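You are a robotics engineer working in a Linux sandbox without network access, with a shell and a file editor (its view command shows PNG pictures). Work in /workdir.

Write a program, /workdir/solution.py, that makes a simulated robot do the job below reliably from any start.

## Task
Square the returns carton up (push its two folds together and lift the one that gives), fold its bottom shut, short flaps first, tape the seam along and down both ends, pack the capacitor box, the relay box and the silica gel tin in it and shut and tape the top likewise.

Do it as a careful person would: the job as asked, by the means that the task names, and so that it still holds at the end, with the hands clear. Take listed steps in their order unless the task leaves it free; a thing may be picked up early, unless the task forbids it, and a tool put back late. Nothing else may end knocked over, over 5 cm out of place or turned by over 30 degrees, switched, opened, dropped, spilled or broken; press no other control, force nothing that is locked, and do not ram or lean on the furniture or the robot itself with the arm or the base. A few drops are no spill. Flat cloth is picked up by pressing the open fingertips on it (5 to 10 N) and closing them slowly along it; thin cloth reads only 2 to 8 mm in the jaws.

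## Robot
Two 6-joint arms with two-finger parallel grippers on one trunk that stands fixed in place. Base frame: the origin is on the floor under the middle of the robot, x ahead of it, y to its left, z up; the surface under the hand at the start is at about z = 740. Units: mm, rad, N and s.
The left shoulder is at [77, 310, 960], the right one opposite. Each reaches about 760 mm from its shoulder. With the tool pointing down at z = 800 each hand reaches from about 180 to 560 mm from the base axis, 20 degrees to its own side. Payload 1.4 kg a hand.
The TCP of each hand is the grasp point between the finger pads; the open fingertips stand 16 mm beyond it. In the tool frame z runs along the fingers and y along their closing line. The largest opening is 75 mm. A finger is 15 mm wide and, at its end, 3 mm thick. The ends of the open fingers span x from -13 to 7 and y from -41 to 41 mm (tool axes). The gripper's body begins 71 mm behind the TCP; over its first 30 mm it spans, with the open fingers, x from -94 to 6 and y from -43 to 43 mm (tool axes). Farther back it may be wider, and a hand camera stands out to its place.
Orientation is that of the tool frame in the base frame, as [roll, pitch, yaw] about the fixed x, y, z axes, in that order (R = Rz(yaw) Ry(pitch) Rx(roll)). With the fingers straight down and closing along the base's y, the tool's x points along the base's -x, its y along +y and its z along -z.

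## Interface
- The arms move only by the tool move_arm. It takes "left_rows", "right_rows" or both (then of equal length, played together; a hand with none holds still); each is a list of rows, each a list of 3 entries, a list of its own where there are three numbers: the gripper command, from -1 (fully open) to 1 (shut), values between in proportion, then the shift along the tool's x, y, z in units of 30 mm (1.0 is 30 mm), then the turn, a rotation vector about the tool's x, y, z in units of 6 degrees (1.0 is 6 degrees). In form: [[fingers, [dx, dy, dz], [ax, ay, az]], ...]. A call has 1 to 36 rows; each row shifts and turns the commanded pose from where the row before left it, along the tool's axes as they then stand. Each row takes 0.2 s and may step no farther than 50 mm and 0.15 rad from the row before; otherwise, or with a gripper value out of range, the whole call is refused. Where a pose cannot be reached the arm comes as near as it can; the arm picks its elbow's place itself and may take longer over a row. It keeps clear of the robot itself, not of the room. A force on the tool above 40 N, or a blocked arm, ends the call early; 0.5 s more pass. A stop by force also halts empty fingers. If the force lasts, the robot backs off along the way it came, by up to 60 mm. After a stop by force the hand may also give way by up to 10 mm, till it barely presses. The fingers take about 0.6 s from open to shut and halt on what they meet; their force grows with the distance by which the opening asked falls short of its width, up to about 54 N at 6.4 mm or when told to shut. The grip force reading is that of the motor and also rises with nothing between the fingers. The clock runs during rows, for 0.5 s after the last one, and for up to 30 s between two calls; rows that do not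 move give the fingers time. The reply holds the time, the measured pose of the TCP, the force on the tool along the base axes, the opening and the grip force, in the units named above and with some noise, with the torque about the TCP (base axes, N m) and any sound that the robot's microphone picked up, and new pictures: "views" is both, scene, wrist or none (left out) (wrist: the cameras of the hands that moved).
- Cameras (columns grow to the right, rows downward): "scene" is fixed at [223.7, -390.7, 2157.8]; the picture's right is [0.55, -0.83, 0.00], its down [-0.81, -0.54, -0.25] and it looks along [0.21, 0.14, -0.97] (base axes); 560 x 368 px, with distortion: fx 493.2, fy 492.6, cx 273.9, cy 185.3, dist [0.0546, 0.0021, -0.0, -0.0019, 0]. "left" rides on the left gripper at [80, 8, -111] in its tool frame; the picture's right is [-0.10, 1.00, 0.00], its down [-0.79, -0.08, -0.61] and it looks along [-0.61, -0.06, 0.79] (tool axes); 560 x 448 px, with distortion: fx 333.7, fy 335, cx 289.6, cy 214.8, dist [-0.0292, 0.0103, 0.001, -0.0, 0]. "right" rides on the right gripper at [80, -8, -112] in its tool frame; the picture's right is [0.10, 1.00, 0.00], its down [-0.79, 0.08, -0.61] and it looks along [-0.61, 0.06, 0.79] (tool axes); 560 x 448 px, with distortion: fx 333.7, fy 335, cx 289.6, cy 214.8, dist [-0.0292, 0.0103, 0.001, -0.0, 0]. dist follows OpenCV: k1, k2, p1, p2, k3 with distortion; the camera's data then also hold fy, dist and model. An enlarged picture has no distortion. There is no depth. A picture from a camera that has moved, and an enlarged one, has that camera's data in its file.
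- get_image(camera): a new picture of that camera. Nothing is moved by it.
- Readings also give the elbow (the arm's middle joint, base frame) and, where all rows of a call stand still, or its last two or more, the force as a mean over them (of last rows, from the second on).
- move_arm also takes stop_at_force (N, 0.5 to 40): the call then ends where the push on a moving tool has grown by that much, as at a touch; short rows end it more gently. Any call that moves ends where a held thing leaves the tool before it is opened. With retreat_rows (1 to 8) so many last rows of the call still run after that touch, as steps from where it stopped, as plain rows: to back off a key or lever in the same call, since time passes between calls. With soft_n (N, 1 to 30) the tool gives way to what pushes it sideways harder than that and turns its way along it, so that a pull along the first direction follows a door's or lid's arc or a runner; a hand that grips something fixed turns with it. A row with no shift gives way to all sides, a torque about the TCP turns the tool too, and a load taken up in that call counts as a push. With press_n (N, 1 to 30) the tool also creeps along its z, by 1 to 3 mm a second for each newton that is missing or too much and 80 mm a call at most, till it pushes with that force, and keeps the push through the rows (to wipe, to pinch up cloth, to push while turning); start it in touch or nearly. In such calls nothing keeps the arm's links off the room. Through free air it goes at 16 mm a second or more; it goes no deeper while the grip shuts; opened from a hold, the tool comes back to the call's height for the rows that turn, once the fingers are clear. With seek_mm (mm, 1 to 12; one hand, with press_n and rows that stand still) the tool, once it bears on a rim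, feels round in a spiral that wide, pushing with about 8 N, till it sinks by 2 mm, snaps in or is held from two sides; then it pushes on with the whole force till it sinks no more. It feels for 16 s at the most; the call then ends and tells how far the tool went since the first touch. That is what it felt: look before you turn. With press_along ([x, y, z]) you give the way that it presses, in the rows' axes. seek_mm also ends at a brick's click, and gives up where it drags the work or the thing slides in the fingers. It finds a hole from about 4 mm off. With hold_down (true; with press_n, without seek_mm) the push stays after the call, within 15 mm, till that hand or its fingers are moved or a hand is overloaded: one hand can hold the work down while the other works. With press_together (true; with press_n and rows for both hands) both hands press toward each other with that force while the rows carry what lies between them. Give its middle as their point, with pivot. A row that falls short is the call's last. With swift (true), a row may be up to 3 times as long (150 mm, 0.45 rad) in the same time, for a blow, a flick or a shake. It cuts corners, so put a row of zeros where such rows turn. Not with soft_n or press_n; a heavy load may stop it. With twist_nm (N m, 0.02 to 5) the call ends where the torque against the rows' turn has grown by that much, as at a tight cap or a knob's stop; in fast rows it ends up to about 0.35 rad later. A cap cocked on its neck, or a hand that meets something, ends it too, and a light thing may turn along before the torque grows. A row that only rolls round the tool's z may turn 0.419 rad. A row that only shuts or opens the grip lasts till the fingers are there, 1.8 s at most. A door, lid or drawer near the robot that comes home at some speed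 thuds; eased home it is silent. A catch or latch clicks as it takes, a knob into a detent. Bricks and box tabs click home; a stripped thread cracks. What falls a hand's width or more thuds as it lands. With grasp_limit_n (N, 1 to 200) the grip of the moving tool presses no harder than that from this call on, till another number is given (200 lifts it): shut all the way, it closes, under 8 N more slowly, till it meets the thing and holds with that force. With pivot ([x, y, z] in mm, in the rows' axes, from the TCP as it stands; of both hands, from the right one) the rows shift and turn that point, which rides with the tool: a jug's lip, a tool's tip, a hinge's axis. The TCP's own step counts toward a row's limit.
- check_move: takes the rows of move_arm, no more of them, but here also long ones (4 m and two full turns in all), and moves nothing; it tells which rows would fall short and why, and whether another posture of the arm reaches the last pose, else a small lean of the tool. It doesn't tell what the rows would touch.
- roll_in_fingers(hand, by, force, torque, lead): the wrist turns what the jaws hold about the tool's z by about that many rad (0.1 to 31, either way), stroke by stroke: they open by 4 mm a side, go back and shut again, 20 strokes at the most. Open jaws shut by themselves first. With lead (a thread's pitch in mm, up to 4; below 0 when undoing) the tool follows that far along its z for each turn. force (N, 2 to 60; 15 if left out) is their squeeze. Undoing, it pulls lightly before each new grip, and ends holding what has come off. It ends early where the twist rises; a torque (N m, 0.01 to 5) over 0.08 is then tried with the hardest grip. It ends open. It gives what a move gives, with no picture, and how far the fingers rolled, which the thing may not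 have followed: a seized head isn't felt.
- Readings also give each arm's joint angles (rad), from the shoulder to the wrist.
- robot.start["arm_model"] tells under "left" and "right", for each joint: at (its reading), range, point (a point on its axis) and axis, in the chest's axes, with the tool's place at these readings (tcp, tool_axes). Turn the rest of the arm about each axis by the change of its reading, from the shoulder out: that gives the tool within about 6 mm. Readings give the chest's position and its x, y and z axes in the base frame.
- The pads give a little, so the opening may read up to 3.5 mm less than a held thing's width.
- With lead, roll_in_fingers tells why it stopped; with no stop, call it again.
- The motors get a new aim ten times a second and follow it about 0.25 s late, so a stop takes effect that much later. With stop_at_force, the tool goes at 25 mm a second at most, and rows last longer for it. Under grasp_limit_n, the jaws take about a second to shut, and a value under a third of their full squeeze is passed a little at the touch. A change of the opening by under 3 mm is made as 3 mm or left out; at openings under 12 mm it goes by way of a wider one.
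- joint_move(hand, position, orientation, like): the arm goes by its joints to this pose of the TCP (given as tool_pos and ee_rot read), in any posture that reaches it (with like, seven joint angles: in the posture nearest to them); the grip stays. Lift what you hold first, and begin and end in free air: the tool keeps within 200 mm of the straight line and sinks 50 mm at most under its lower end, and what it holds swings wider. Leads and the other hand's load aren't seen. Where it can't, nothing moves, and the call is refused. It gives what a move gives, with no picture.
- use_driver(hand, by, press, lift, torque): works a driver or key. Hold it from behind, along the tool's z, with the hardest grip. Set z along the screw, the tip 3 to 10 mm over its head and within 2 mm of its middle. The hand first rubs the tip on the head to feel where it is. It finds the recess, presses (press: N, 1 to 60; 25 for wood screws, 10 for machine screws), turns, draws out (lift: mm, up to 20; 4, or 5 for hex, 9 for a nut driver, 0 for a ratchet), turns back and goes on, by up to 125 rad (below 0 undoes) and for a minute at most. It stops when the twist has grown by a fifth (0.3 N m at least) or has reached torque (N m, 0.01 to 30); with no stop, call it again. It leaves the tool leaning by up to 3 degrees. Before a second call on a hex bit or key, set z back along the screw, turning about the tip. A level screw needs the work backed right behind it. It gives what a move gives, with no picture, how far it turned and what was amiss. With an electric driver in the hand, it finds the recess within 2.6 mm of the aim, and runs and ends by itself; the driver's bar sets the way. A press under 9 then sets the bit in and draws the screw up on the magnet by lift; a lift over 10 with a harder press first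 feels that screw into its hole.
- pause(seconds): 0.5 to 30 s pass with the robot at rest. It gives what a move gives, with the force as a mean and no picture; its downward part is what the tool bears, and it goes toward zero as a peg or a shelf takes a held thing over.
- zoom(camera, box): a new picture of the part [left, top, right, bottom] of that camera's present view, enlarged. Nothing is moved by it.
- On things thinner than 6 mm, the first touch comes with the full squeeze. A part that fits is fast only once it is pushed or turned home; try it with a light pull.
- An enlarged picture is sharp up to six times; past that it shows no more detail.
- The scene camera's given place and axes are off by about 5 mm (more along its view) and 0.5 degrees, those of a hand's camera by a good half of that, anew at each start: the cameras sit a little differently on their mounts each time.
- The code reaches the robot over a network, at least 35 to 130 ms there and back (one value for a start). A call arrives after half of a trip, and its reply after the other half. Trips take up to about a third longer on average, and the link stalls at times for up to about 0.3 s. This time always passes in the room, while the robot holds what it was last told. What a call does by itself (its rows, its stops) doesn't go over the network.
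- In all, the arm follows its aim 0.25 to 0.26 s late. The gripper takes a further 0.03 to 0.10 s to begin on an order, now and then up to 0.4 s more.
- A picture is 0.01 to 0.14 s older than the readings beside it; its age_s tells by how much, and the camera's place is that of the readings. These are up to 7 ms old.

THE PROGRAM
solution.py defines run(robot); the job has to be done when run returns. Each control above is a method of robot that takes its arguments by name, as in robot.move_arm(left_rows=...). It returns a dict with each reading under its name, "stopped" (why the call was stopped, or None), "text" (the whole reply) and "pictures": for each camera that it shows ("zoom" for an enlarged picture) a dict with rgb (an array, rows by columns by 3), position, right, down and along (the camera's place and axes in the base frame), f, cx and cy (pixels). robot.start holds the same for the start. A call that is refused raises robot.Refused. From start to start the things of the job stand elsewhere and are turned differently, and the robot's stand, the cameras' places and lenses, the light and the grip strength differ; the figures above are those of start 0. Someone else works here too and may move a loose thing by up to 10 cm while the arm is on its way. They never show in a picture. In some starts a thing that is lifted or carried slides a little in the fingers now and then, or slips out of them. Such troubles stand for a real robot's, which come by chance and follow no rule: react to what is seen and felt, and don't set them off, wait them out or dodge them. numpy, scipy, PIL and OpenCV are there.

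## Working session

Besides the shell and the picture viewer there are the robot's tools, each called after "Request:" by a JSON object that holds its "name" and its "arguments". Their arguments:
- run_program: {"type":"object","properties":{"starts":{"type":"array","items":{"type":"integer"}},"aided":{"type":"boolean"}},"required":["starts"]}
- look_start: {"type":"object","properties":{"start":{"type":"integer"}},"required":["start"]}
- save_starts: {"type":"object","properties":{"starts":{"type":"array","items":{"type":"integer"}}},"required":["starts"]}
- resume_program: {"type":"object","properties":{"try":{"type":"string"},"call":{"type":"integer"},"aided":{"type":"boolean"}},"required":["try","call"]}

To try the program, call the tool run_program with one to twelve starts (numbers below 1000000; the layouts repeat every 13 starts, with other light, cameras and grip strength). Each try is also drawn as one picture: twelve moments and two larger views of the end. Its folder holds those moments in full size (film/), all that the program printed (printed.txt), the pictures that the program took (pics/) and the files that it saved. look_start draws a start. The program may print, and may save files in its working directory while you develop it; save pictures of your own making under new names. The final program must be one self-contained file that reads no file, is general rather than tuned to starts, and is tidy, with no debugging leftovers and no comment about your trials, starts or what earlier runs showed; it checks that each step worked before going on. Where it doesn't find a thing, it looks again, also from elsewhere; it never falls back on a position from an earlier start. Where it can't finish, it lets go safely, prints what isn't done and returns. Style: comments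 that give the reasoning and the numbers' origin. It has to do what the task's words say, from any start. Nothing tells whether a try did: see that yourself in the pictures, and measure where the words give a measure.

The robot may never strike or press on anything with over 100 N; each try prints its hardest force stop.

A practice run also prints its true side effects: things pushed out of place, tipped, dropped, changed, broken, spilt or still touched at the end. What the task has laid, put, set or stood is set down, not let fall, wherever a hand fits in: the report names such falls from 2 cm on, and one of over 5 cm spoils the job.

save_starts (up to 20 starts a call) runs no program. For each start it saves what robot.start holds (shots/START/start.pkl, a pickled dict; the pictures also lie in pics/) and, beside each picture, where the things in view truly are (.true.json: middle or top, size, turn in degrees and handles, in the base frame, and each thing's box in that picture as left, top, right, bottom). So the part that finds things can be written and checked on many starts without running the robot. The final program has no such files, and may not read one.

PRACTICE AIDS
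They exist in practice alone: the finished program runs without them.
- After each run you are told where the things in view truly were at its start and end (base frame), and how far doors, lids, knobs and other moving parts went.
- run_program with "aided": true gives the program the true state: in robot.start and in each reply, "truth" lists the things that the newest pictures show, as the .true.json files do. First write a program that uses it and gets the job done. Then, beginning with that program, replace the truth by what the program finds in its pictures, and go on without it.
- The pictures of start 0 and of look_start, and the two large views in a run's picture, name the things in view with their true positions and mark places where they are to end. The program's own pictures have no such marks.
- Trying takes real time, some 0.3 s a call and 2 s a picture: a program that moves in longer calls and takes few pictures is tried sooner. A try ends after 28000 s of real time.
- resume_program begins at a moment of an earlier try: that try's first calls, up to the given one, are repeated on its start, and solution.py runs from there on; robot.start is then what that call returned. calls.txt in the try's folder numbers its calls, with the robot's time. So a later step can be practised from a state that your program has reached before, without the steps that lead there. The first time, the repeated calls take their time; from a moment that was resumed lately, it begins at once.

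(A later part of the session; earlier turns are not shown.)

```bash
cd /workdir; cat src/h_taping.py src/i_packing.py src/j_job.py
```

```text
class Taping(Bench):
    """Handles the tape gun."""

    def take_gun(self, grasp):
        arms = self.arms
        arms.travel({"right": self.gun.pose(grasp, 70)}, self.boxes(), {"right": -0.6})
        view = self.eyes.from_hand("right")
        gun, misfit = fit_outline(view, red_mask(view), self.gun, dict(x=4, y=4, yaw=2))
        self.expect(misfit < 0.45 and np.linalg.norm(gun.centre - self.gun.centre) < 45, "the tape gun is not where it was")
        self.gun = gun
        if arms.move({"right": gun.pose(grasp, 50)}, {"right": gun.pose(grasp)}, step=15):
            arms.fingers({"right": 1}, 4, grasp_limit_n=200)
            self.held["right"], arms.load["right"] = (gun, grasp), grasp.balls()
            arms.move({"right": gun.pose(grasp, 28)}, step=8)
        self.mind_gun()

    def mind_gun(self):
        self.expect(17 < self.arms.width("right") < 27, "the tape gun is not in the hand")  # its handle is 21 mm thick

    def put_gun(self, gun, grasp):
        arms = self.arms
        arms.move({"right": gun.pose(grasp, -3)}, step=5)
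        arms.fingers({"right": -0.6})
        del self.held["right"]
        arms.load["right"], self.gun = NOTHING, gun
        arms.move({"right": gun.pose(grasp, 70)})

    def carry_gun(self, goal):
        """Moves the gun to a goal unless it is there, lying on its side and just clear of the table."""
        arms = self.arms
        if np.linalg.norm(goal.centre - self.gun.centre) < 25 and abs(wrap(goal.yaw - self.gun.yaw)) < 10:
            return
        grasps = [Grasp(tilt, -1, side) for side in (0, 10, 20) for tilt in (20, 32, 45)]
        grasp = arms.easiest("right", grasps, lambda grasp: [gun.pose(grasp, up) for gun in (self.gun, goal) for up in (0, 70)],
                             self.table.tall + self.carton.boxes(), -0.6, 15)
        self.take_gun(grasp)
        gun = self.gun
        self.gun_home = self.gun_home or gun
        way = [gun.moved(t * (goal.x - gun.x), t * (goal.y - gun.y), t * wrap(goal.yaw - gun.yaw)) for t in np.linspace(0, 1, 6)]
        arms.move(*[{"right": gun.pose(grasp, 28)} for gun in way], step=15)
        self.mind_gun()
        self.put_gun(goal, grasp)

    def return_gun(self):
        home = self.gun_home
        self.carry_gun(home)
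        self.find_gun()
        print("      home", home.centre, home.yaw, self.gun.centre, self.gun.yaw)
        self.expect(np.linalg.norm(home.centre - self.gun.centre) < 32 and abs(wrap(home.yaw - self.gun.yaw)) < 15,
                    "the tape gun is not back in its place")

    def tape(self):
        """The left hand presses the long flaps shut, astride the seam, while the right one tapes."""
        arms = self.arms
        self.bring(TAPE_YAW, 25)
        self.carry_gun(GUN_READY)
        carton = self.carton

        def astride(height, force=0.0):
            return tip("left", down(carton.yaw - 90, 44), carton.at(-35, 0, carton.top() + height), -force * Z)

        arms.travel({"left": astride(85)}, self.boxes(), {"left": -1})
        self.expect(self.still_there(), "the carton has been moved")
        arms.move({"left": astride(45)}, {"left": astride(20, 6)}, {"left": astride(2, 25)}, step=6, settle=2)
        self.expect(MOCK or abs(arms.point("left")[2] - TABLE_Z - carton.top()) < 20, "the flaps do not go flat")
        self.take_gun(TAPING)
        # A strip that has gone astray is covered by the next, laid a little to one side.
        self.roll_tape(carton.but(flaps=SHUT), (0, 6, -6)[self.trial % 3], 0.5 * self.trial)
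        self.carton = carton.but(flaps=SHUT)
        seam = seam_taped(self.look(), self.carton).mean()
        tails = [self.eyes.tail(hand, self.carton, self.boxes()) for hand in HANDS]
        print("      taped", seam, tails)
        # A full tail is 60 mm long. Those of the top run into those of the bottom.
        if not MOCK and (seam < 0.95 or min(tails) < (90 if carton.under == SHUT else 50)):
            self.carton = self.carton.but(flaps=carton.flaps)
            raise Trouble("the tape does not cover the seam and both ends")

    def roll_tape(self, carton, aside, harder):
        """Draws the roller up the right end, along the seam and down the left end. Places are those
        of the roller's axis, from the middle of the carton's top: it has a radius of 12 mm."""
        arms = self.arms
        roller, top = TAPING.in_tool(Gun.ROLLER), carton.at(0, 0, carton.top())
        weights = (TAPING.in_tool(vec(15, -8, 0)), 4), (vec(-44, 0, -70), 4)  # the gun and the hand
        error = vec(0, 0, 0)  # where the roller is read to be, less where it is on the carton
        trim = vec(0, 0, 0)  # what the command needs beyond that

        def pose(u, height, swing, force=0 * X):
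            R = carton.frame @ turn(Y, -swing * DEG) @ np.c_[-Z, X, -Y] @ TAPING.axes
            return place("right", R, roller, top + carton.frame @ (vec(u, 0, height) + error + trim), carton.frame @ force, weights)

        def read():
            return (arms.point("right", roller) - top) @ carton.frame

        def go(*stations, step=8):
            """Gives by how much the roller falls short of the last station."""
            arms.move(*[{"right": pose(*station)} for station in stations], step=step, settle=2)
            self.mind_gun()
            u, height = stations[-1][:2]
            short = vec(u, 0, height) + error - read()
            print("      ", np.round(stations[-1][:3]), "short", short.round(), "F", (arms.force("right") @ carton.frame + 4.5 * Z).round(), "trim", trim.round(), "err", error.round(), arms.sounds.count("rip"))
            return short

        def roll(normal, newtons, *stations, pull=1.2):
            """Along one face. The soft wrist trails and strays, which is made up for as it goes."""
            for station in stations:
                short = go((*station, -newtons * normal + pull * np.cross(normal, Y)))
                self.expect(MOCK or abs(short @ normal) < 28 and np.abs(short).max() < 40, "the roller has lost its way on the carton")
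                trim[:] = np.clip(trim + vec(0.5, 0.8, 0.5) * (short - normal * (normal @ short)), -25, 25)
                error[:] -= 0.7 * normal * (normal @ short) * (not MOCK)

        def beside(height, force=0.0):
            return tip("left", down(carton.yaw - 90, 38, -30), carton.at(-75, 66, carton.top() + height), -force * Z)

        arms.travel({"right": pose(172, -62, -8)}, self.others() + carton.boxes())
        short = go((172, -64, -8))
        error[1] = aside - short[1] - self.eyes.off_seam(carton, arms.point("right", roller))
        trim += short + error
        free = trim.copy()
        go((146, -64, -8))
        # The tape sticks from some 4 N on, and is then heard to rip off the roll.
        # Much more than that would push the carton from under the left hand.
        for newtons in vec(4.7, 5.7, 6.7) + harder:
            roll(X, newtons, (136, -64, -8), (136, -62, -8), pull=0)
            arms.sounds = []
            roll(X, newtons, (136, -50, -8), (136, -38, -8), (136, -26, -8))
            if "rip" in arms.sounds or MOCK:
                break
        roll(X, newtons, (136, -14, -8), (136, -3, -8))
        trim[::2] = free[::2]
        go((134, 8, -6, -3 * X), (126, 20, -3, -1.5 * X), (110, 22, 0, -1.2 * X))
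        roll(Z, 3, (110, 12, 2))
        roll(Z, 5, (110, 12, 2), *[(u, 12, 8) for u in (90, 68, 46, 25)])
        roll(Z, 5, (25, 12, 8), pull=-0.5)
        # The tape now holds the flaps, and the left hand can leave the seam. Should the carton
        # shift meanwhile, the roller goes with it.
        before = read()
        arms.move({"left": arms.shifted("left", 70 * Z)}, step=10)
        arms.fingers({"left": 1})
        arms.move({"left": beside(45)}, {"left": beside(10, 5)}, {"left": beside(0, 17)}, step=10, settle=2)
        error[:2] += (read() - before)[:2]
        roll(Z, 5, *[(u, 12, np.interp(u, (-112, 0), (52, 12))) for u in (0, -25, -50, -72, -94, -112)])
        # The roller drops off the far edge when its axis is 4 to 14 mm beyond, which tells where that edge is.
        for u in range(-126, -190, -9):
            edge = read()[0]
            if go((u, 12, 52, -5 * Z - 1.2 * X))[2] > 9:
                break
        error[0], trim[::2] = edge + 129, free[::2]
        go((-150, -6, 52, -1.2 * Z), (-142, -8, 52, -1.2 * Z))
        roll(-X, 4.2 + harder, (-136, -8, 52), *[(-136, height, 52) for height in (-10, -22, -34, -46, -58, -66)])
        # Drawn away by some 10 cm, the tape snaps.
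        trim[:] = free
        go((-170, -58, 45), (-215, -25, 32), (-205, 50, 22), step=12)
        arms.move({"left": beside(60)}, step=10)
        arms.travel({"right": self.gun.pose(TAPING, 28)}, self.others() + carton.boxes())
        self.mind_gun()
        self.put_gun(self.gun, TAPING)


class Packing(Bench):
    """Packs the goods. The right hand reaches into the carton; the left one passes it what lies too far."""
    # Places (u, v) on the carton's floor that the hand can reach between the upright flaps.
    SLOTS = {"capacitor box": (-42, -29), "relay box": (-42, 40), "silica gel tin": (58, -12)}
    LEANS = (0, 10, 20, 30, 40)

    def hold_rooms(self, hand, goods, holds, boxes):
        """The room for each hold (columns) on each of some goods (rows), on it and above it."""
        p, R = stack(good.pose(hold) for good in goods for hold in holds)
        rooms = [self.arms.room(hand, p + by, R, boxes, -1) for by in (0 * Z, 50 * Z, R @ vec(20, 0, -75))]
        return np.min(rooms, 0).reshape(len(goods), len(holds))

    def best_hold(self, hand, good, lean, boxes):
        """The best hold with this lean, and its worth: the room, less a share for being askew.
        Jaws that are up to 24 degrees off a box's sides still pull it straight as they shut."""
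        headings = range(0, 360, 15) if good.round else [way + off for way in (0, 180) for off in (0, -12, 12, -24, 24)]
        holds = list(itertools.product(headings, [lean], (0, -10, 10, -20, 20)))
        askew = [0.35 * abs(side) + 0.3 * abs(wrap(heading, 180)) * (not good.round) for heading, _, side in holds]
        worth = np.minimum(self.hold_rooms(hand, [good], holds, boxes)[0], 15) - askew
        return worth.max(), holds[worth.argmax()]

    def slot(self, name):
        """The places that a good passes on its way down into the carton, where it ends in its slot."""
        carton, (u, v), height = self.carton, self.SLOTS[name], Good.SIZES[name][2]
        return [Good(name, carton.at(u, share * v, 8 + height + up), carton.yaw + 90)
                for up, share in ((215, 0), (170, 0), (125, 0), (80, 0), (60, 1), (0, 1))]

    def find_good(self, name):
        """Looks for a good with the scene camera, and where that fails, with the left hand's."""
        self.goods[name] = None
        self.eyes.make_way(grid(np.arange(260, 740, 40), np.arange(-80, 400, 40)), self.boxes())
        self.goods[name] = self.eyes.good(self.eyes.view(), name, self.boxes())
        for x, y in ((420, 120), (560, 120), (420, 270), (560, 270), (380, -10)):
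            if self.goods[name]:
                return
            spot = vec(x, y, TABLE_Z + 6 + Good.SIZES[name][2])
            good, score = match_rim(self.eyes.peer("left", spot, Z, self.boxes(), 210), Good(name, spot, 0), 110, 1.5)
            self.goods[name] = good if score > 0.55 else None
        self.expect(self.goods[name], "the %s is not to be found" % name)

    def take_good(self, hand, name, hold):
        arms, guess = self.arms, self.goods[name]
        p, R = guess.pose(hold)
        arms.travel({hand: (p + R @ vec(20, 0, -75), R)}, self.boxes(), {hand: -1})
        seen, score = match_rim(self.eyes.from_hand(hand), guess, 45, 1.0, 5)
        x, y, _ = seen.top - guess.top
        good = self.goods[name] = guess.moved(x, y, 0 if guess.round else wrap(seen.yaw - guess.yaw, 180))
        self.expect(score > 0.22 and np.hypot(x, y) < 35 and abs(good.yaw - guess.yaw) < 15, "the %s is not where it was" % name)
        arms.move({hand: good.pose(hold, 38)}, step=12)
        # The lower fingertip feels for what the good stands on; both then shut some 12 mm above that.
        tilt = 41 * abs(np.sin(hold[2] * DEG))
        height = arms.land(hand, 75) - tilt - (good.top[2] - good.size[2])
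        self.expect(MOCK or height < 24, "a finger came down on the %s" % name)
        arms.move({hand: arms.shifted(hand, (5 + max(12 - tilt, 0)) * Z)}, step=5)
        arms.fingers({hand: 1}, 7, grasp_limit_n=12)  # no harder than is good for a light box
        self.held[hand], arms.load[hand] = (good, hold), good.balls(hold)
        arms.move({hand: arms.shifted(hand, 55 * Z)}, step=8)
        self.mind_good(hand)

    def mind_good(self, hand):
        good = self.held[hand][0]
        self.expect(MOCK or abs(self.arms.width(hand) + 1 - good.size[1]) < 5, "the %s is not in the hand" % good.name)

    def put_good(self, hand, good, hold, away):
        """Lowers a good until it stands, and lets go. `away` is where the hand goes from there."""
        arms = self.arms
        self.mind_good(hand)
        arms.move({hand: good.pose(hold, 25)}, step=10)
        arms.land(hand, 55)
        self.expect(MOCK or arms.pose(hand)[0][2] - good.pose(hold)[0][2] < 22, "the %s came down on something" % good.name)
        self.mind_good(hand)
        arms.fingers({hand: 1 - (good.size[1] + 10) / 37.5})
        del self.held[hand]
        arms.load[hand] = NOTHING
        arms.move({hand: arms.shifted(hand, 30 * Z)}, *[{hand: pose} for pose in away], step=15)

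    def pass_on(self, name, lean, boxes):
        """The left hand sets a good where the right one can take it with this lean."""
        good = self.goods[name]
        places = [Good(name, vec(x, y, TABLE_Z + 4 + good.size[2]), yaw) for x in range(300, 481, 30) for y in range(-40, 141, 30)
                  for yaw in ([0] if good.round else range(0, 180, 30)) if x > MAP[self.table.edge, 0, 0] + 35]
        gaps = np.array([box_gaps((place.top + place.rim()[0] - 20 * Z, 0), boxes).min() for place in places])
        places = [place for place, gap in zip(places, gaps) if gap > 30]
        self.expect(places, "there is no place to pass the %s on" % name)
        headings = range(0, 360, 45 if good.round else 180)
        taking = self.hold_rooms("right", places, [(heading, lean, 0) for heading in headings], boxes).max(1)
        # On the bare mat a good stands straighter than on the edge of the board.
        bare = np.array([self.table.gap(place.top + place.rim()[0]).min() > 0 for place in places])
        plans = []
        for own in (*self.LEANS, -15):
            worth, hold = self.best_hold("left", good, own, boxes)
            holds = [(heading, own, 0) for heading in headings]
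            putting = self.hold_rooms("left", places, holds, boxes)
            scores = np.minimum(np.minimum(putting.max(1), taking), 18) + 4 * bare
            best = scores.argmax()
            plans.append((min(worth + 6, scores[best]) + 0.2 * worth - 0.03 * abs(own), hold, places[best], holds[putting[best].argmax()]))
        worth, hold, place, put = max(plans, key=lambda plan: plan[0])
        print("   grip", round(worth), hold, place.top, place.yaw, put)
        self.take_good("left", name, hold)
        self.arms.travel({"left": place.pose(put, 55)}, self.boxes(), step=25)
        self.put_good("left", place, put, [place.pose(put, 70)])
        self.goods[name] = place

    def pack(self, name):
        arms = self.arms
        self.look()
        self.bring(FOLD_YAW, 40)
        if self.trial or not self.goods[name]:
            self.find_good(name)
        way = self.slot(name)
        holds = list(itertools.product((0, 180), range(10, 36, 5), (0, -6, 6, -12, 12)))
        rooms = arms.room("right", *stack(good.pose(hold) for good in way for hold in holds), self.carton.well(), -0.6).reshape(len(way), -1)
        # Brushing a flap from the inside does no harm, but coming down on its edge does.
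        worth = np.minimum(rooms[:4].min(0), 20) + np.minimum(rooms[4:].min(0), 6) - np.abs(holds) @ vec(0, 0.05, 0.3)
        hold = holds[worth.argmax()]
        print("   grip", hold, rooms[:, worth.argmax()])
        good, self.goods[name] = self.goods[name], None
        boxes, self.goods[name] = self.boxes(), good
        if self.best_hold("right", good, hold[1], boxes)[0] < 8:
            self.pass_on(name, hold[1], boxes)
        taking = self.best_hold("right", self.goods[name], hold[1], boxes)[1]
        self.eyes.make_way(np.vstack([self.goods[name].top + 120 * CIRCLE, self.carton.rim()]), self.boxes(), ["left"])
        self.take_good("right", name, taking)
        arms.travel({"right": way[0].pose(hold)}, self.boxes(), step=25)
        self.mind_good("right")
        self.expect(self.still_there(), "the carton has been moved")
        self.expect(arms.move(*[{"right": good.pose(hold)} for good in way[1:4]], step=10, stop_at_force=12) or MOCK, "the hand met a flap's edge")
        arms.move({"right": way[4].pose(hold)}, step=6)
        self.put_good("right", way[5], hold, [good.pose(hold) for good in way[4::-1]])
        del self.goods[name]


class Job(Folding, Taping, Packing):
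    """The steps of the job, and what is done when one of them fails."""

    def steps(self):
        def shut(end):
            return [("fold the %s's short flaps" % end, self.fold_short_flaps),
                    ("fold the %s's far flap" % end, lambda: self.fold_long_flap(FAR)),
                    ("fold the %s's near flap" % end, lambda: self.fold_long_flap(NEAR)),
                    ("tape the %s" % end, self.tape)]

        return [("find the things", self.survey), ("open the carton", self.square_up), ("stand it up", self.stand_up),
                ("square it up", self.true_up), *shut("bottom"), ("turn it over", self.turn_over),
                *[("pack the " + name, lambda name=name: self.pack(name)) for name in Good.SIZES],
                *shut("top"), ("put the tape gun back", self.return_gun)]

    def back_off(self, hand):
        """Takes a hand straight away from whatever it is near, by the way that frees it best."""
        arms = self.arms
        p, R = arms.command[hand] = arms.pose(hand)
        ways = [length * way for length in (0, 60, 120, 200) for way in (Z, -R[:, 2], unit(Z - R[:, 2]))]

        def worth(by):
            q, spare = inverse(hand, *stack((p + t * by, R) for t in (0.25, 0.5, 0.75, 1)))
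            gaps = box_gaps(arms.balls(hand, q), self.boxes() + FIXED).min(-1)
            return min(gaps[-1], 25) + min(gaps.min(), 0) + 1000 * min(spare.min() - 0.02, 0) - 0.02 * np.linalg.norm(by)

        arms.move({hand: (p + max(ways, key=worth), R)}, step=10, stop_at_force=15)

    def let_go(self):
        """Frees both hands. What they carry is set down where it was picked up."""
        arms = self.arms
        for hand in HANDS:
            if hand in self.held and arms.width(hand) < 10:
                del self.held[hand]
                arms.load[hand] = NOTHING
        for hand in sorted(HANDS, key=lambda hand: hand not in self.held):
            if hand not in self.held and arms.grip[hand] > 0 and arms.width(hand) > 1:
                arms.fingers({hand: max(0.6 - arms.width(hand) / 37.5, -1)})
            self.back_off(hand)
        for hand, (thing, hold) in list(self.held.items()):
            arms.travel({hand: thing.pose(hold, 40)}, self.boxes(), step=25)
            if isinstance(thing, Gun):
                self.put_gun(thing, hold)
            else:
                self.put_good(hand, thing, hold, [thing.pose(hold, 70)])

    def recover(self):
        """Finds out anew where the carton and the gun are."""
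        carton = self.carton
        if carton.flaps == carton.under == OPEN and carton.skew > 35:
            self.look(carton.but(pitch=0), carton.but(pitch=90), carton.but(pitch=0, skew=2), skew=8)
        else:
            self.look()
        self.find_gun()

    def attempt(self, name, step):
        for self.trial in range(5):
            try:
                if self.trial and self.gun:
                    self.let_go()
                    self.recover()
                step()
                return True
            except (Trouble, self.arms.robot.Refused) as trouble:
                print("Trying to %s: %s." % (name, trouble))
        return False

    def stand_back(self):
        if self.gun:
            self.let_go()
            self.eyes.make_way(self.carton.outline(), self.boxes())


def run(robot):
    job = Job(robot)
    steps = job.steps()
    undone = [name for name, _ in itertools.dropwhile(lambda step: job.attempt(*step), steps)]
    job.attempt("stand back", job.stand_back)
    print("Not done: %s." % ", ".join(undone) if undone else "The carton is packed and taped.")
```

```bash
cd /workdir; cat src/d_pictures.py
```

```text
# ----------------------------------------------------------------------------- pictures
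class View:
    """A picture, freed of distortion, with its camera."""

    def __init__(self, picture, cast=vec(0, 0, 0)):
        self.position = vec(*picture["position"])
        self.axes = np.c_[picture["right"], picture["down"], picture["along"]]
        self.K = vec([picture["f"], 0, picture["cx"]], [0, picture.get("fy", picture["f"]), picture["cy"]], [0, 0, 1])
        self.rgb = np.ascontiguousarray(picture["rgb"])
        if "dist" in picture:
            self.rgb = cv2.undistort(self.rgb, self.K, vec(*picture["dist"]))
        self.size, self.cast = vec(*self.rgb.shape[1::-1]), cast.astype(np.float32)
        self.hidden = np.zeros(self.rgb.shape[:2], bool)  # where the arms are in the way

    def pixels(self, points):
        p = (points - self.position) @ self.axes @ self.K.T
        return p[..., :2] / np.maximum(p[..., 2:], 1.0)

    def sees(self, points):
        p = self.pixels(points)
        column, row = np.moveaxis(np.clip(p, 0, self.size - 1).astype(int), -1, 0)
        return ((p >= 0) & (p <= self.size - 1)).all(-1) & ~self.hidden[row, column]

    def on_level(self, pixels, z):
        """Where the rays through these pixels meet the level z."""
        rays = np.concatenate([pixels, np.ones_like(pixels[..., :1])], -1) @ np.linalg.inv(self.K).T @ self.axes.T
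        return self.position + rays * (z - self.position[2]) / rays[..., 2:]

    def sample(self, image, points):
        p = self.pixels(points).astype(np.float32)
        return cv2.remap(image.astype(np.float32), p[..., 0], p[..., 1], cv2.INTER_LINEAR)

    def tones(self, blur=0.8):
        """log(red / green), log(blue / green), log(green). A colour cast only shifts these."""
        light = np.log(cv2.GaussianBlur(self.rgb.astype(np.float32), (0, 0), blur) + 4)
        return np.dstack([light[..., 0] - light[..., 1], light[..., 2] - light[..., 1], light[..., 1]]) - self.cast

    def drawn(self, solids, balls=((), ())):
        """Where convex solids (given by their corners) and balls lie in the picture."""
        mask = np.zeros(self.rgb.shape[:2], np.uint8)
        for points in solids:
            hull = cv2.convexHull(np.int32(np.clip(self.pixels(points), -9000, 9000) * 16))
            cv2.fillConvexPoly(mask, hull, 1, shift=4)
        for centre, radius in zip(*balls):
            depth = (centre - self.position) @ self.axes[:, 2]
            if depth > 2 * radius:
                cv2.circle(mask, np.int32(self.pixels(centre)).tolist(), int(radius * self.K[0, 0] / depth), 1, -1)
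        return mask


def grid(xs, ys, z=TABLE_Z):
    return np.stack(np.meshgrid(xs, ys, [z], indexing="ij"), -1)[:, :, 0]


def opened(mask, size):
    disc = cv2.getStructuringElement(cv2.MORPH_ELLIPSE, (size, size))
    return cv2.morphologyEx(mask.astype(np.uint8), cv2.MORPH_OPEN, disc) > 0


def blobs(mask, least):
    """The connected parts of a mask that have at least so many pixels, the largest first."""
    count, labels, stats, _ = cv2.connectedComponentsWithStats(mask.astype(np.uint8))
    areas = stats[:, cv2.CC_STAT_AREA]
    return [labels == i for i in np.argsort(-areas) if i and areas[i] >= least]


# The table as far as the arms work on it, in cells of 4 mm.
CELL = 4.0
MAP = grid(np.arange(140, 820, CELL), np.arange(-800, 500, CELL))
# The tones of the carton's board in a picture whose greys are neutral.
CARD_TONE = vec(0.17, -0.40, 0.0)


def colour_cast(view):
    """What has to be taken from a camera's tones to make greys neutral. The carton is the only
    large tan thing on the table in front of the robot, so it serves as the reference."""
    places = grid(np.arange(200, 640, CELL), np.arange(-480, 150, CELL))
    tones = view.sample(view.tones(), places)[view.sees(places)]
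    red, blue, light = tones.T
    card = (red - blue > 0.3) & (blue < -0.1) & (red > -0.15) & (red < 0.6) & (light > 4.4)
    if card.sum() < 500:
        raise Trouble("no carton in sight")
    for _ in range(3):
        card = (np.abs(tones - np.median(tones[card], 0)) < vec(0.1, 0.1, 0.4)).all(-1)
    return np.median(tones[card], 0) - CARD_TONE


def colours(view):
    """Masks of the tan board and of the orange tape."""
    red, blue, _ = np.moveaxis(view.tones(), -1, 0)
    scarlet = (red > 0.2) & (blue > -0.45 * red - 0.08)
    orange = (red > 0.15) & (blue < -0.68) & (red < -0.62 * blue)
    return (red > 0.01) & (blue < -0.2) & ~scarlet & ~orange, orange


def board_mask(view):
    """The carton's board, with any tape on it."""
    return np.logical_or(*colours(view))


def red_mask(view):
    """The gun's red in a hand's picture, where strong light bleaches it to a pale pink."""
    red, blue, light = np.moveaxis(view.tones(), -1, 0)
    return (red > np.interp(light, (5.0, 5.4), (0.22, 0.05))) & (blue > -0.45 * red - 0.06)


def best_of(cost, steps, rounds=2):
    """The offsets, in the order of `steps`, that a simplex search finds to cost least."""
    best = np.zeros(len(steps))
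    for scale in 0.3 ** np.arange(rounds):
        simplex = best + np.vstack([0 * best, scale * np.eye(len(steps))])
        best = minimize(lambda x: cost(x * steps), best, method="Nelder-Mead",
                        options=dict(initial_simplex=simplex, xatol=0.03, fatol=np.inf, maxfev=50 * len(steps))).x
    return best * steps


def fit_outline(view, mask, guess, steps):
    """Changes a thing's pose, by the named steps, until its outline covers a mask. Gives the
    thing and its misfit: the area where the two differ, as a share of its own."""
    votes = np.where(view.hidden, 0, np.where(mask, 1, -1)).astype(np.float32)

    def shape(by):
        return guess.moved(**dict(zip(steps, by)))

    def cost(by):
        return -cv2.sumElems(cv2.bitwise_and(votes, votes, mask=view.drawn(shape(by).outline())))[0]

    thing = shape(best_of(cost, vec(*steps.values())))
    inside = view.drawn(thing.outline()) > 0
    near = cv2.dilate(inside.astype(np.uint8), np.ones((41, 41))) > 0
    wrong = (inside & (votes < 0)).sum() + (near & ~inside & (votes > 0)).sum()
    return thing, (wrong + 1) / ((inside & (votes > 0)).sum() + 1)


def card_patch(view, height):
    """The places, on a level so high above the table, of the largest patch of board."""
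    patches = blobs(opened((view.sample(board_mask(view), MAP + height * Z) > 0.5) & (MAP[..., 0] < 760), 7), 800)
    if not patches:
        raise Trouble("the carton is not in sight")
    return MAP[patches[0]]


def guess_flat(view):
    (x, y), (width, length), angle = cv2.minAreaRect(card_patch(view, 10)[:, :2].astype(np.float32))
    return Carton(x, y, wrap(angle + 90 * (width > length), 180), pitch=0, skew=2)


def slot_side(view, flat):
    """The flat carton with its yaw the right way round. The slots between the upper flaps show
    as dark lines 35 mm from the middle, on the side of the short wall."""
    light = view.tones()[..., 2]

    def depth(carton):
        lines = carton.at(0, 0, 12) + grid(np.arange(-47, -23.0), np.r_[-125:-60:4, 60:125:4], 0) @ [carton.u, carton.v, Z]
        profile = np.median(view.sample(light, lines), 1)
        return np.median(profile) - profile.min()

    return max(flat, flat.but(yaw=wrap(flat.yaw + 180)), key=depth)


def is_folded(view, carton, side):
    """Whether a flap is folded in: its lit face then ends in an edge, over the inside of the carton."""
    hinge, half, out, _ = carton.flap(side)
    inward = carton.flap(side, 0)[3]
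    places = hinge + 85 * out[2] * Z + grid(np.arange(32.0, 110), np.arange(-50.0, 51, 5), 0) @ [inward, unit(half), Z]
    tones = view.sample(view.tones(), places)
    step = np.median(np.abs(tones[:-10] - tones[10:]).max(-1), 1)
    face = np.percentile(tones[:-10, :, 2], 30, 1) > -0.5
    print("      folded", side, step[::4].round(1), face[::4] * 1)
    return bool(((step > 0.25) & face).any())


def tape_along(view, places):
    """For each row of places, 120 mm across a seam, whether the 48 mm tape lies there. In light
    and in shade it is redder than the board, by 0.75 and more in log(red / blue)."""
    red, blue, _ = np.moveaxis(view.sample(view.tones(), places), -1, 0)
    board = np.median((red - blue)[:, np.r_[:25, -25:0]])
    print("      tape", round(board, 2), np.sort(red - blue, 1)[::10, -36].round(1))
    return (red - blue > board + 0.42).sum(1) > 35


def seam_taped(view, carton):
    """For each millimetre along the middle of the carton's upper face, whether there is tape."""
    return tape_along(view, carton.at(0, 0, 106 + 83 * (carton.under == OPEN or carton.pitch < 90))
                      + grid(np.arange(-108.0, 108), np.arange(-60.0, 60), 0) @ carton.frame.T)


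def pitch_of(view, carton):
    """Which way up the carton is once its bottom is taped; its outline is much the same each way.
    It shows the tape, a wall that is evenly lit, or its shaded inside."""
    if seam_taped(view, carton.but(pitch=-90)).mean() > 0.5:
        return -90
    face = carton.at(0, -30 * (carton.pitch == 0), 183) + grid(np.arange(-100.0, 101, 4), np.arange(-64.0, 65, 4), 0) @ carton.frame.T
    low, high = np.percentile(view.sample(view.tones()[..., 2], face), (8, 92))
    print("      face", round(low, 2), round(high, 2))
    return 0 if low > -0.35 and high - low < 0.25 else 90


def fingertip_error(view, p, R):
    """From where shut fingertips are seen to where the hand's pose puts them: one vector, or none."""
    read = p + R @ FINGERTIP
    places = read + grid(np.arange(-55.0, 55), np.arange(-55.0, 55), 0)
    red, blue, light = np.moveaxis(view.sample(view.tones(2), places), -1, 0)
    # The fingers are a dark grey, tinted a little by the carton. An opening of 7 mm drops its slots.
    dark = blobs(opened((np.hypot(red, blue) < 0.3) & (light < -0.4), 7), 100)
    if not dark:
        return []
    # They form a wedge, and its point lies farthest along the line from the middle of its base.
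    way = unit(read - view.on_level(view.pixels(p + R @ vec(-40, 0, -62)), read[2]))
    along = places[dark[0]] @ way
    end = places[dark[0]][along > along.max() - 4].mean(0) + way
    DEBUG(view, end, read)
    return [read - end]


def find_gun(view):
    """The gun, or None. Its hub is the thickest red thing, its handle the red next to that."""
    places = grid(np.arange(150, 760, CELL), np.arange(-860, -250, CELL), TABLE_Z + 50)
    red = opened((view.sample(red_mask(view), places) > 0.5) & view.sees(places), 3)
    red = cv2.morphologyEx(red.astype(np.uint8), cv2.MORPH_CLOSE, np.ones((3, 3))) > 0
    thickness = CELL * cv2.distanceTransform(red.astype(np.uint8), cv2.DIST_L2, 5)
    hub = places[np.unravel_index(thickness.argmax(), red.shape)]
    handle = red & (np.abs(np.linalg.norm(places - hub, axis=-1) - 130) < 75)
    if thickness.max() < 22 or handle.sum() < 50:
        return None
    yaw = (np.arctan2(*(hub - places[handle].mean(0))[1::-1]) - np.arctan2(*(Gun.HUB - Gun.HANDLE)[1::-1])) / DEG
    guess = Gun(*(hub - turn(Z, yaw * DEG) @ Gun.HUB)[:2], wrap(yaw))
    gun, misfit = fit_outline(view, red_mask(view), guess, dict(x=5, y=5, yaw=4))
    return gun if misfit < 0.4 else None


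def match_rim(view, guess, reach, cell, depth=0.0):
    """Looks for a good's top face within `reach` of a guess: an edge all round, with the right
    colour just inside. From near by, its distance can be told too, by steps of `depth`.
    Gives the best match and its score, from 0 to 1."""
    span = np.arange(-reach - 70, reach + 70, cell)
    places = guess.top + grid(span, span, 0)
    scale = view.K[0, 0] / np.linalg.norm(guess.top - view.position)
    tones = view.sample(view.tones(max(0.6, 0.5 * cell * scale)), places)
    seen = view.sees(places)
    red, blue, light = np.moveaxis(tones, -1, 0)
    grey = np.clip(1.8 - np.hypot(red, blue) / 0.16, 0, 1)
    # The white box is brighter than what is round it, unless that too is bleached (5.55 is full scale).
    usual = min(np.median(light[seen]) if seen.any() else 0, 5.1 - view.cast[2])
    colour = {"relay box": np.clip((blue - red - 0.12) / 0.2, 0, 1), "silica gel tin": grey,
              "capacitor box": grey * np.clip((light - usual) / 0.3, 0, 1)}
    colour = (colour[guess.name] * seen).astype(np.float32)
    slopes = np.stack(np.gradient(tones, axis=(0, 1)), -1) * seen[..., None, None]
    tensor = np.einsum("ijca,ijcb->ijab", slopes, slopes)[..., [0, 0, 1], [0, 1, 1]].astype(np.float32)

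    def edge(t, normals):
        nx, ny = normals[..., 0], normals[..., 1]
        across = t[..., 0] * nx * nx + 2 * t[..., 1] * nx * ny + t[..., 2] * ny * ny
        # Only slopes across the rim count, and strong ones no more than clear ones.
        return (across / (t[..., 0] + t[..., 2] + 0.03 ** 2)) ** 2

    def score(edges, inside):
        sides = edges.reshape(4, 8, *edges.shape[1:]).mean(1)
        return (0.7 * sides.mean(0) + 0.3 * sides.min(0)) * (0.25 + 0.75 * inside.mean(0))

    pad = int(70 / cell)

    def shifted(image, by):
        i, j = np.round(by[:2] / cell).astype(int) + pad
        return image[i:i + len(span) - 2 * pad, j:j + len(span) - 2 * pad]

    found = []
    for yaw in [0] if guess.round else range(0, 180, 5):
        points, normals = Good(guess.name, guess.top, yaw).rim()
        edges = {tuple(n): cv2.dilate(edge(tensor, n), np.ones((3, 3))) for n in np.unique(normals, axis=0)}
        scores = score(np.array([shifted(edges[tuple(n)], p) for p, n in zip(points, normals)]),
                       np.array([shifted(colour, p - 3 * n) for p, n in zip(points, normals)]))
        i, j = np.unravel_index(scores.argmax(), scores.shape)
        found.append((scores[i, j], yaw, places[i + pad, j + pad]))
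    _, yaw, top = max(found, key=lambda match: match[0])

    def at(image, points):
        on_level = view.position + (points - view.position) * (
            (guess.top[2] - view.position[2]) / (points[:, 2:] - view.position[2]))
        cells = ((on_level - places[0, 0]) / cell).astype(np.float32)
        return cv2.remap(image, cells[:, 1:2], cells[:, :1], cv2.INTER_LINEAR)[:, 0]

    def shape(by):
        # A top that is nearer to the camera than guessed looks larger.
        middle = top + vec(by[0], by[1], 0) + by[2] * unit(view.position - top)
        return Good(guess.name, middle, yaw + by[3])

    def cost(by):
        good = shape(by)
        points, normals = good.rim()
        return (by[2] / 150) ** 2 - score(edge(at(tensor, good.top + points), normals),
                                          at(colour, good.top + points - 3 * normals))

    by = best_of(cost, vec(cell, cell, depth, 3))
    return shape(by), -cost(by)


class Table:
    """Where the table's mat is bare, and what stands up behind the work."""

    def __init__(self, view, carton):
        self.bare = np.ones(MAP.shape[:2], bool)  # until it is seen not to be
        self.edge = 0
        self.update(view, carton)
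        # The near edge: the first row of the map that is mostly mat.
        counts = (self.bare & view.sees(MAP)).sum(1)
        self.edge = np.argmax(counts > 0.6 * np.percentile(counts, 80))
        # What reaches in from behind (the leaflet on its stand) may be as tall as that, 280 mm.
        self.tall = []
        for part in blobs(self.update(view, carton) & (MAP[..., 0] > 560) & (np.abs(MAP[..., 1] + 285) < 415), 300):
            if part[-3:].any():
                middle, size, angle = cv2.minAreaRect(MAP[part][:, :2].astype(np.float32))
                self.tall.append(box((*middle, TABLE_Z + 140), (*size, 280), turn(Z, angle * DEG)))

    def update(self, view, carton):
        """Takes in what a picture shows beside the carton. Gives the places that are taken."""
        red, blue, _ = np.moveaxis(view.sample(view.tones(1.5), MAP), -1, 0)
        behind = view.sample(view.drawn([carton.outline().reshape(-1, 3)]) | view.hidden, MAP) > 0
        seen = view.sees(MAP) & ~(cv2.dilate(behind.astype(np.uint8), np.ones((7, 7))) > 0)
        self.bare[seen] = ((red < -0.07) & (blue < 0.03))[seen]
        taken = ~self.bare
        taken[:self.edge] = False
        taken = np.any([np.zeros_like(taken), *blobs(opened(taken, 6), 80)], 0)
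        outside, inside = (cv2.distanceTransform(m.astype(np.uint8), cv2.DIST_L2, 5) for m in (~taken, taken))
        self.gaps = CELL * (outside - inside)
        return taken

    def gap(self, points):
        """The distance from these places to the nearest that was not bare (below 0 inside those)."""
        cells = np.round((points[..., :2] - MAP[0, 0, :2]) / CELL).astype(int)
        i, j = np.moveaxis(np.clip(cells, 0, np.array(self.gaps.shape) - 1), -1, 0)
        return self.gaps[i, j]
```

```bash
cd /workdir; cat dev/har.py dev/dbg.py dev/mock.py dev/sum.py dev/log.sh dev/show.sh dev/ck.py
```

```text
# development harness for the real program: logging, pictures, truth comparison, checkpoints
from dbg import *
import dbg,time,traceback
from lay import layout
class Counter:
    def __init__(s,robot,n=0):s.robot,s.n,s.start=robot,n,robot.start;s.Refused=getattr(robot,'Refused',RuntimeError)
    def __getattr__(s,k):
        f=getattr(s.robot,k)
        def g(**a):s.n+=1;return f(**a)
        return g
WATCH=set();J=[None];NP=[0];VERB=[1]
def pic(view,name,things=(),marks=()):
    im=view.rgb[:,:,::-1].copy()
    if view.hidden.any():
        m=view.hidden.astype(np.uint8);im[cv2.dilate(m,np.ones((3,3)))>m]=(255,255,0)
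    for th in things:
        m=view.drawn(th.outline() if hasattr(th,'outline') else [th.top+th.rim()[0]]);im[cv2.dilate(m,np.ones((3,3)))>m]=(255,0,0)
    for p in marks:cv2.circle(im,np.int32(view.pixels(p)).tolist(),3,(0,0,255),-1)
    NP[0]+=1;f=f'v{NP[0]:03d}_{name}';cv2.imwrite(f+'.jpg',im);pickle.dump(view,open(f+'.pkl','wb'));return f
def desc(c):
    if isinstance(c,Carton):return f'C({c.x:.0f},{c.y:.0f},y{c.yaw:.0f},p{c.pitch:.0f},s{c.skew:.0f})'
    if isinstance(c,Gun):return f'G({c.x:.0f},{c.y:.0f},y{c.yaw:.0f})'
    if isinstance(c,Good):return f'{c.name[:3]}({np.round(c.top).astype(int)},y{c.yaw:.0f})'
    return str(c)
def tstate(tag=''):
    a=J[0].arms
    if MOCK:return
    t=truth(a);o=[]
    for n,x in sorted(t.items()):
        if 'now' in x:
            if abs(x['now'])>=4 and n!='back wall' and not(n=='right wall' and 'left wall' in t):o.append(''.join(w[0] for w in n.replace('back','k').split()).upper()+f"={x['now']:.0f}")
        elif n=='carton':
            o.append(f"{np.array(x['centre']).astype(int)} y{x['yaw']+90:.0f} t{x['tilt']}")
            th=t['left wall']['now'] if 'left wall' in t else t['right wall']['now'] if 'right wall' in t else 180-t['back wall']['now'] if 'back wall' in t else 90
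            u=turn(Z,x['yaw']*DEG)@X;v=np.cross(Z,u);c=vec(*x['centre'])
            if x['tilt']<20:o.append(f"mid={np.round(c+85*np.cos(th*DEG)*u)[:2]}")
            else:
                e=85*np.cos(th*DEG)*u+87*np.sin(th*DEG)*v;e2=85*np.cos(th*DEG)*u-87*np.sin(th*DEG)*v;m=J[0].carton.middle
                o.append(f"mid={np.round(min(c+e,c+e2,key=lambda p:np.linalg.norm((p-m)[:2])))[:2]}")
        elif n in Good.SIZES and (J[0].carton.under==SHUT or tag=='end'):o.append(f"{n[:3]}{np.array(x['centre']).astype(int)}y{x['yaw']:.0f}t{x['tilt']}")
        elif 'tape' in n and 'gun' not in n:o.append(str(x))
        elif 'gun' in n and isinstance(J[0].held.get('right',[0])[0],Gun):o.append(f"gun{np.round((vec(*x['centre'])-J[0].carton.at(0,0,J[0].carton.top()))@J[0].carton.frame)} y{x['yaw']:.0f} t{x['tilt']}")
    if t:print('   T',tag,*o)
    return t
_fit=fit_outline;LAST=[None]
def fit2(view,mask,guess,steps):
    r=_fit(view,mask,guess,steps)
    if LAST[0] is not view:print('   fit',pic(view,'fit',[r[0]]),desc(r[0]),f'{r[1]:.3f}')
    LAST[0]=view;return r
dbg.fit_outline=fit2
_rim=match_rim
def rim2(view,guess,reach,*a,**k):
    r=_rim(view,guess,reach,*a,**k)
    if reach<200:print('   rim',pic(view,'rim',[r[0]]),desc(r[0]),f'{r[1]:.2f}')
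    return r
dbg.match_rim=rim2
def traced(cls,name,after=None):
    f=getattr(cls,name)
    def g(s,*a,**k):
        r=f(s,*a,**k)
        if after:after(s,r,a)
        return r
    setattr(cls,name,g)
if MOCK:
    Eyes.carton=lambda s,g,o,**k:(g[0],0.,None);dbg.is_folded=lambda *a:True;dbg.pitch_of=lambda v,c:c.pitch;dbg.seam_taped=lambda *a:np.ones(3);dbg.tape_along=lambda *a:[1];_r2=rim2;dbg.match_rim=lambda v,g,reach,*a:(g,1.) if reach==45 else _r2(v,g,reach,*a);traced(Bench,'survey',lambda s,r,a:setattr(Table,'update',lambda *a:None));Bench.still_there=lambda s:True;Eyes.off_seam=lambda *a:0;Job.mind_gun=lambda s:0;Job.mind_flaps=lambda *s:0;Bench.find_gun=lambda s:setattr(s,'gun',s.gun or Gun(496,-468,-12));_f2=fit2;dbg.fit_outline=lambda v,m,g,st:(g,0.) if isinstance(g,Gun) else _f2(v,m,g,st)
traced(Bench,'look',lambda s,r,a:(print(f'  look t={s.arms.reading["clock"]:.0f}',desc(s.carton)),tstate()))
traced(Bench,'plan_shove',lambda s,r,a:print('  shove',desc(a[0]),'->',desc(r[1][-1]),[(g[0].round(),g[2][:,2].round(1)) for g in r[0].values()]))
traced(Eyes,'line_up',lambda s,r,a:print('  lineup',r))
dbg.DEBUG=lambda v,*m:pic(v,'tip',marks=m)
dbg.PINCH=PINCH=[30]
def SNAP(j,cam='scene',things=(),marks=(),r=260):
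    if MOCK:return
    v=j.eyes.around(j.carton.at(0,0,180),r) if cam=='scene' else j.eyes.from_hand(cam)
    v.hidden[:]=False;print('   snap',pic(v,cam,things,marks));return v
dbg.SNAP=SNAP
def _mv(s,r,a):
    if sys._getframe(2).f_code.co_name=="go":return tstate() if "go" in WATCH else None
    if VERB[0]:one(s,f'  {sys._getframe(2).f_code.co_name}:{sys._getframe(2).f_lineno}'+('' if r in(True,None) else ' STOP'),list(a[0]) if isinstance(a[0],dict) else HANDS)
    if VERB[0]>1 or sys._getframe(2).f_code.co_name in WATCH:tstate()
traced(Arms,'land',lambda s,r,a:print('   land',a[0],round(r)))
for n in('move','fingers'):traced(Arms,n,_mv)
def go(robot,verb=1,first=None,last=None,extra=()):
    """runs the job's steps with checkpoints; resumes at the checkpoint named in dev/resume.txt"""
    quiet();VERB[0]=verb;r=Counter(robot);k0=0
    if robot.start['clock']>1 or MOCK and os.environ.get('CK'):
        f=os.environ.get('CK') or open('/workdir/dev/resume.txt').read().strip()
        job,r.n,k0,NP[0]=pickle.load(open(f,'rb'));job.arms.robot=r;print('resumed',f,robot.start['clock'],job.arms.reading['clock'])
        for k,v in dict(held={},trial=0,gun_home=None).items():job.__dict__.setdefault(k,v)
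        if MOCK:robot.r=dict(job.arms.reading);Table.update=lambda *a:None
        k0=dict(fold=3,flaps=4,tape=7,flip=8).get(k0,k0)
    else:job=Job(r)
    J[0]=job;t0=time.time()
    for i,(name,f) in enumerate(job.steps()):
        if i<(k0 if first is None else first):continue
        if i:
            job.arms.robot=None;rd=job.arms.reading;job.arms.reading={k:v for k,v in rd.items() if k not in('pictures','truth')}
            pickle.dump((job,r.n,i,NP[0]),open(f'ck_{i}.pkl','wb'));job.arms.robot=r
        if last is not None and i>last:break
        print(f'== {i} {name} call={r.n} t={job.arms.reading["clock"]:.0f} real={time.time()-t0:.0f} cpu={time.process_time():.0f}')
        try:ok=job.attempt(name,f)
        except Exception as e:
            print('FAILED',name,repr(e));traceback.print_exc(file=sys.stdout,limit=-3);ok=False
        if not ok:print('GAVE UP',name);break
    else:job.stand_back();print('DONE')
    print('END t=%.0f'%job.arms.reading['clock']);tstate('end')
# development harness: loads the parts of the program and adds logging
import sys,glob,pickle,os
for _f in sorted(glob.glob('/workdir/src/*.py')):
    exec(compile(open(_f).read(),_f,'exec'),globals())
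np.set_printoptions(precision=1,suppress=True,linewidth=170)
from lib import project,ray as _ray,onz
_play=Arms.play
WORLD=[]
def _logged(s,paths,settle=1,**k):
    for h,v in paths.items():
        q,m=inverse(h,np.array([a for a,b in v]),np.array([b for a,b in v]))
        if m.min()<.02:print('WARN reach',h,round(m.min(),2),q[m.argmin()]/DEG)
        d=box_gaps(s.balls(h,q),FIXED+WORLD);d[:,[0,1,2,3,10,11,12,13]]=99
        if d.min()<0 and 'stop_at_force' not in k:print('WARN hits',h,round(d.min()),'ball',np.unravel_index(d.argmin(),d.shape)[1],'row',np.unravel_index(d.argmin(),d.shape)[0],'of',len(v))
    n=max(len(v) for v in paths.values())
    B=[s.balls(h,np.array([inverse(h,*paths[h][min(i,len(paths[h])-1)])[0] if h in paths else s.joints(h) for i in range(n)])) for h in HANDS]
    if ball_gap(*B).min()<3:print('WARN arms',round(ball_gap(*B).min()))
    ok=_play(s,paths,settle,**k)
    ex=[l for l in s.reading['text'].split('\n') if l and not l.startswith(('clock','left_','right_','chest')) and 'allow a turn' not in l and 'as was asked' not in l and not re.fullmatch(r'stops so far: \d+.{0,25}',l)]
    if ex:print('   |',*[e[:170] for e in ex])
    pickle.dump((dict(s.command),dict(s.grip),{k:v for k,v in s.reading.items() if k not in('pictures','truth')}),open('log.pkl','ab'))
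    return ok
Arms.play=_logged
def quiet(): sys.stdout=open('out.txt','w',buffering=1)
def resumed(robot,run):
    a=Arms(robot);f=open(glob.glob(f'/workdir/runs/{run:03d}_*' if isinstance(run,int) else f'/workdir/runs/{run}')[0]+'/log.pkl','rb')
    try:
        while True:
            x=pickle.load(f);c,r=x[0],x[-1];g=x[1] if len(x)==3 else {h:1 for h in HANDS}
            if r['clock']<=robot.start['clock']+.3:a.command,a.grip=c,g
    except EOFError:pass
    return a
def one(a,tag,hs=HANDS):
    o=f"{tag} t={a.reading['clock']:.0f}"
    for h in hs:
        o+=f" | {h[0]} {np.round(a.point(h)).astype(int)} e={np.round(a.pose(h)[0]-a.command[h][0]).astype(int)} F={np.round(a.force(h)).astype(int)}"
        if .5<a.width(h)<74:o+=f" w={a.width(h)}"
    print(o)
def truth(a):
    t=a.robot.check_move(right_rows=[[a.grip['right'],[0,0,0],[0,0,0]]]).get('truth') or []
    return {x['name'].replace('returns carton','').strip() or 'carton':x for x in t}
def state(a,tag='',gun=False):
    t=truth(a);o=[]
    for n,x in sorted(t.items()):
        if 'now' in x:
            if abs(x['now'])>=2 and n!='back wall' and not(n=='right wall' and 'left wall' in t):o.append(''.join(w[0] for w in n.replace('back','k').split()).upper()+f"={x['now']:.0f}")
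        elif n=='carton' or gun and 'gun' in n:o.append(f"{n[-3:]}={np.array(x['centre']).astype(int)} y{x['yaw']:.0f} t{x['tilt']}")
        elif 'tape' in n and 'gun' not in n:o.append(str(x))
    print('   S',tag,*o);return t
_n=[0]
def save(a,p,name):
    _n[0]+=1;f=f'v{_n[0]:02d}_{name}';cv2.imwrite(f+'.png',p['rgb'][:,:,::-1]);pickle.dump((p,{k:v for k,v in a.reading.items() if k!='pictures'}),open(f+'.pkl','wb'))
def look(a,pt,size=400,name='s'):
    if not hasattr(a,'sc'):a.sc=a.robot.start['pictures'].get('scene') or a.robot.get_image(camera='scene')['pictures']['scene']
    c=a.sc;u=project(c,pt);w=size*c['f']/((pt-c['position'])@c['along'])/2;hh,ww=c['rgb'].shape[:2];w2=min(w*ww/hh,ww/2);w=min(w,hh/2)
    x=np.clip(u[0],w2,ww-w2);y=np.clip(u[1],w,hh-w)
    save(a,a.robot.zoom(camera='scene',box=[int(x-w2),int(y-w),int(x+w2),int(y+w)])['pictures']['zoom'],name)
def wrist(a,h,name='w'): save(a,a.robot.get_image(camera=h)['pictures'][h],name)
def sleeve(O,M,th=90,bot=(0,0,0,0),top=(0,0,0,0)):
    import geo
    return [b[:3] for b in geo.carton(O,M,th,bot,top)]
def variant():
    # the n-th try since dev/var was emptied
    if os.getcwd()=='/tmp/mock':return int(os.environ.get('V',0))
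    for k in range(99):
        try:os.mkdir(f'/workdir/dev/var/{k}');print('variant',k,os.getcwd());return k
        except FileExistsError:pass
MOCK=os.getcwd()=='/tmp/mock'
import sys,pickle,os,glob,importlib.util
sys.path.insert(0,'/workdir/dev')
import lib
from lib import *
class Mock:
    """kinematic stand-in: catches reach and collision warnings before a real try"""
    def __init__(s,start,run=None,clock=None):
        s.start=pickle.load(open(f'/workdir/shots/{start}/start.pkl','rb'))
        import json
        s.truth=json.load(open(f'/workdir/shots/{start}/pics/000_scene.true.json'))
        if isinstance(s.truth,dict):s.truth=s.truth['things']
        for t in s.truth:
            if t['name'].endswith('left wall'):t['now']=10
        if run:
            f=open(glob.glob(f'/workdir/runs/{run:03d}_*')[0]+'/log.pkl','rb')
            try:
                while True:
                    r=pickle.load(f)[-1]
                    if r['clock']<=clock+.3:s.start.update(r)
            except EOFError:pass
        s.r={k:v for k,v in s.start.items() if k!='pictures'};s.r['text']='';s.r['stopped']=None
    def move_arm(s,**k):
        r=dict(s.r);r['stopped']='force' if 'stop_at_force' in k else None
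        for h in H:
            p=A(*r[h+'_tool_pos']);R=Ro.from_euler('xyz',r[h+'_ee_rot']).as_matrix()
            rows=k.get(h+'_rows',[])
            if 'stop_at_force' in k:rows=rows[:len(rows)//2]
            for g,d,a in rows:
                assert np.linalg.norm(d)*30<=50 and np.linalg.norm(a)*6*D<=.15,(d,a)
                p=p+R@A(*d)*30;R=R@Ro.from_rotvec(A(*a)*6*D).as_matrix()
            if rows:r[h+'_grip_width']=max(37.5*(1-g),float(os.environ.get('W',3)))
            r[h+'_tool_pos']=p;r[h+'_ee_rot']=Ro.from_matrix(R).as_euler('xyz')
        r['clock']+=.5+.2*max(len(k.get(h+'_rows',[])) for h in H);s.r=r;return r
    def check_move(s,**k):return {'truth':s.truth,'text':''}
    def pause(s,**k):return s.r
    def get_image(s,camera):return {'pictures':{camera:s.start['pictures'][camera]}}
    def zoom(s,camera,box):return {'pictures':{'zoom':s.start['pictures'][camera]}}
    def joint_move(s,hand,position,orientation,**k):
        s.r=dict(s.r);s.r[hand+'_tool_pos']=position;s.r[hand+'_ee_rot']=orientation;return s.r
if __name__=='__main__':
    os.makedirs('/tmp/mock',exist_ok=True);os.chdir('/tmp/mock')
    sp=importlib.util.spec_from_file_location('sol','/workdir/solution.py');m=importlib.util.module_from_spec(sp);sp.loader.exec_module(m)
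    a=sys.argv[1:]
    try:m.run(Mock(int(a[0]),*([int(a[1]),float(a[2])] if len(a)>1 else [])))
    finally:
        sys.stdout=sys.__stdout__;L=open('out.txt').read().split('\n');last=''
        for l in L:
            if l.startswith(('WARN','COLL','!')):print(l.replace('np.float64','')[:120],'  after',last[:20])
            elif not l.startswith('   S'):last=l
        print('mock end',L[-3][:30] if len(L)>2 else '')
# sum.py RUN: one short block per start
import sys,glob,re
for d in sorted(glob.glob(f'/workdir/runs/{int(sys.argv[1]):03d}_start*'),key=lambda d:int(d.split('start')[1])):
    n=int(d.split('start')[1])
    try:L=open(d+'/out.txt',errors='replace').read().split('\n')
    except OSError:L=open(d+'/printed.txt',errors='replace').read().split('\n')
    step='';o=[]
    for l in L:
        if l.startswith('== '):step=l.split()[1];last=l
        if l.startswith('Trying'):o.append(step+':'+l.split(': ',1)[1][:60])
        if l.startswith(('FAILED','GAVE','DONE','END','Not done','The carton')):o.append(l[:90])
        if 'taped' in l[:12]:o.append(l.strip().replace('np.float64','')[:30])
    m=[]
    for x in o:
        if m and m[-1][0]==x:m[-1][1]+=1
        else:m.append([x,1])
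    print(f'{n} L{n%13}:',' | '.join(x+(f' x{k}' if k>1 else '') for x,k in m))
#!/bin/bash
# log.sh RUNDIR-or-RUN FROM_REGEX N [exclude regex]
for d in /workdir/runs/$(printf %03d $1)_start${5:-*}; do echo "#### $(basename $d)"
sed -n "/$2/,\$p" $d/out.txt | grep -avE "${4:-^   fit}" | sed -E 's/ [A-Z]BF=90//g; s/ (cap|rel|sil)\[[^]]*\]y-?[0-9]+t[0-9]+//g; s/np.float64//g' | head -$3 | cut -c1-165; done
#!/bin/bash
# show.sh RUN 'egrep pattern' [width]
for d in /workdir/runs/$(printf %03d $1)_start*; do echo "#### $(basename $d)"; grep -aE "$2" $d/out.txt | cut -c1-${3:-170}; done
# ck.py RUN START STEP: prepares a resume and prints the call number
import sys,glob,pickle
sys.path.insert(0,'/workdir/dev')
from dbg import *
f=f'/workdir/runs/{int(sys.argv[1]):03d}_start{sys.argv[2]}/ck_{sys.argv[3]}.pkl';x=pickle.load(open(f,'rb'))
open('/workdir/dev/resume.txt','w').write(f);print('call',x[1],'clock',x[0].arms.reading['clock'],[l for l in open(f.split('ck_')[0]+'calls.txt') if l.startswith(f'{x[1]} ')])
```

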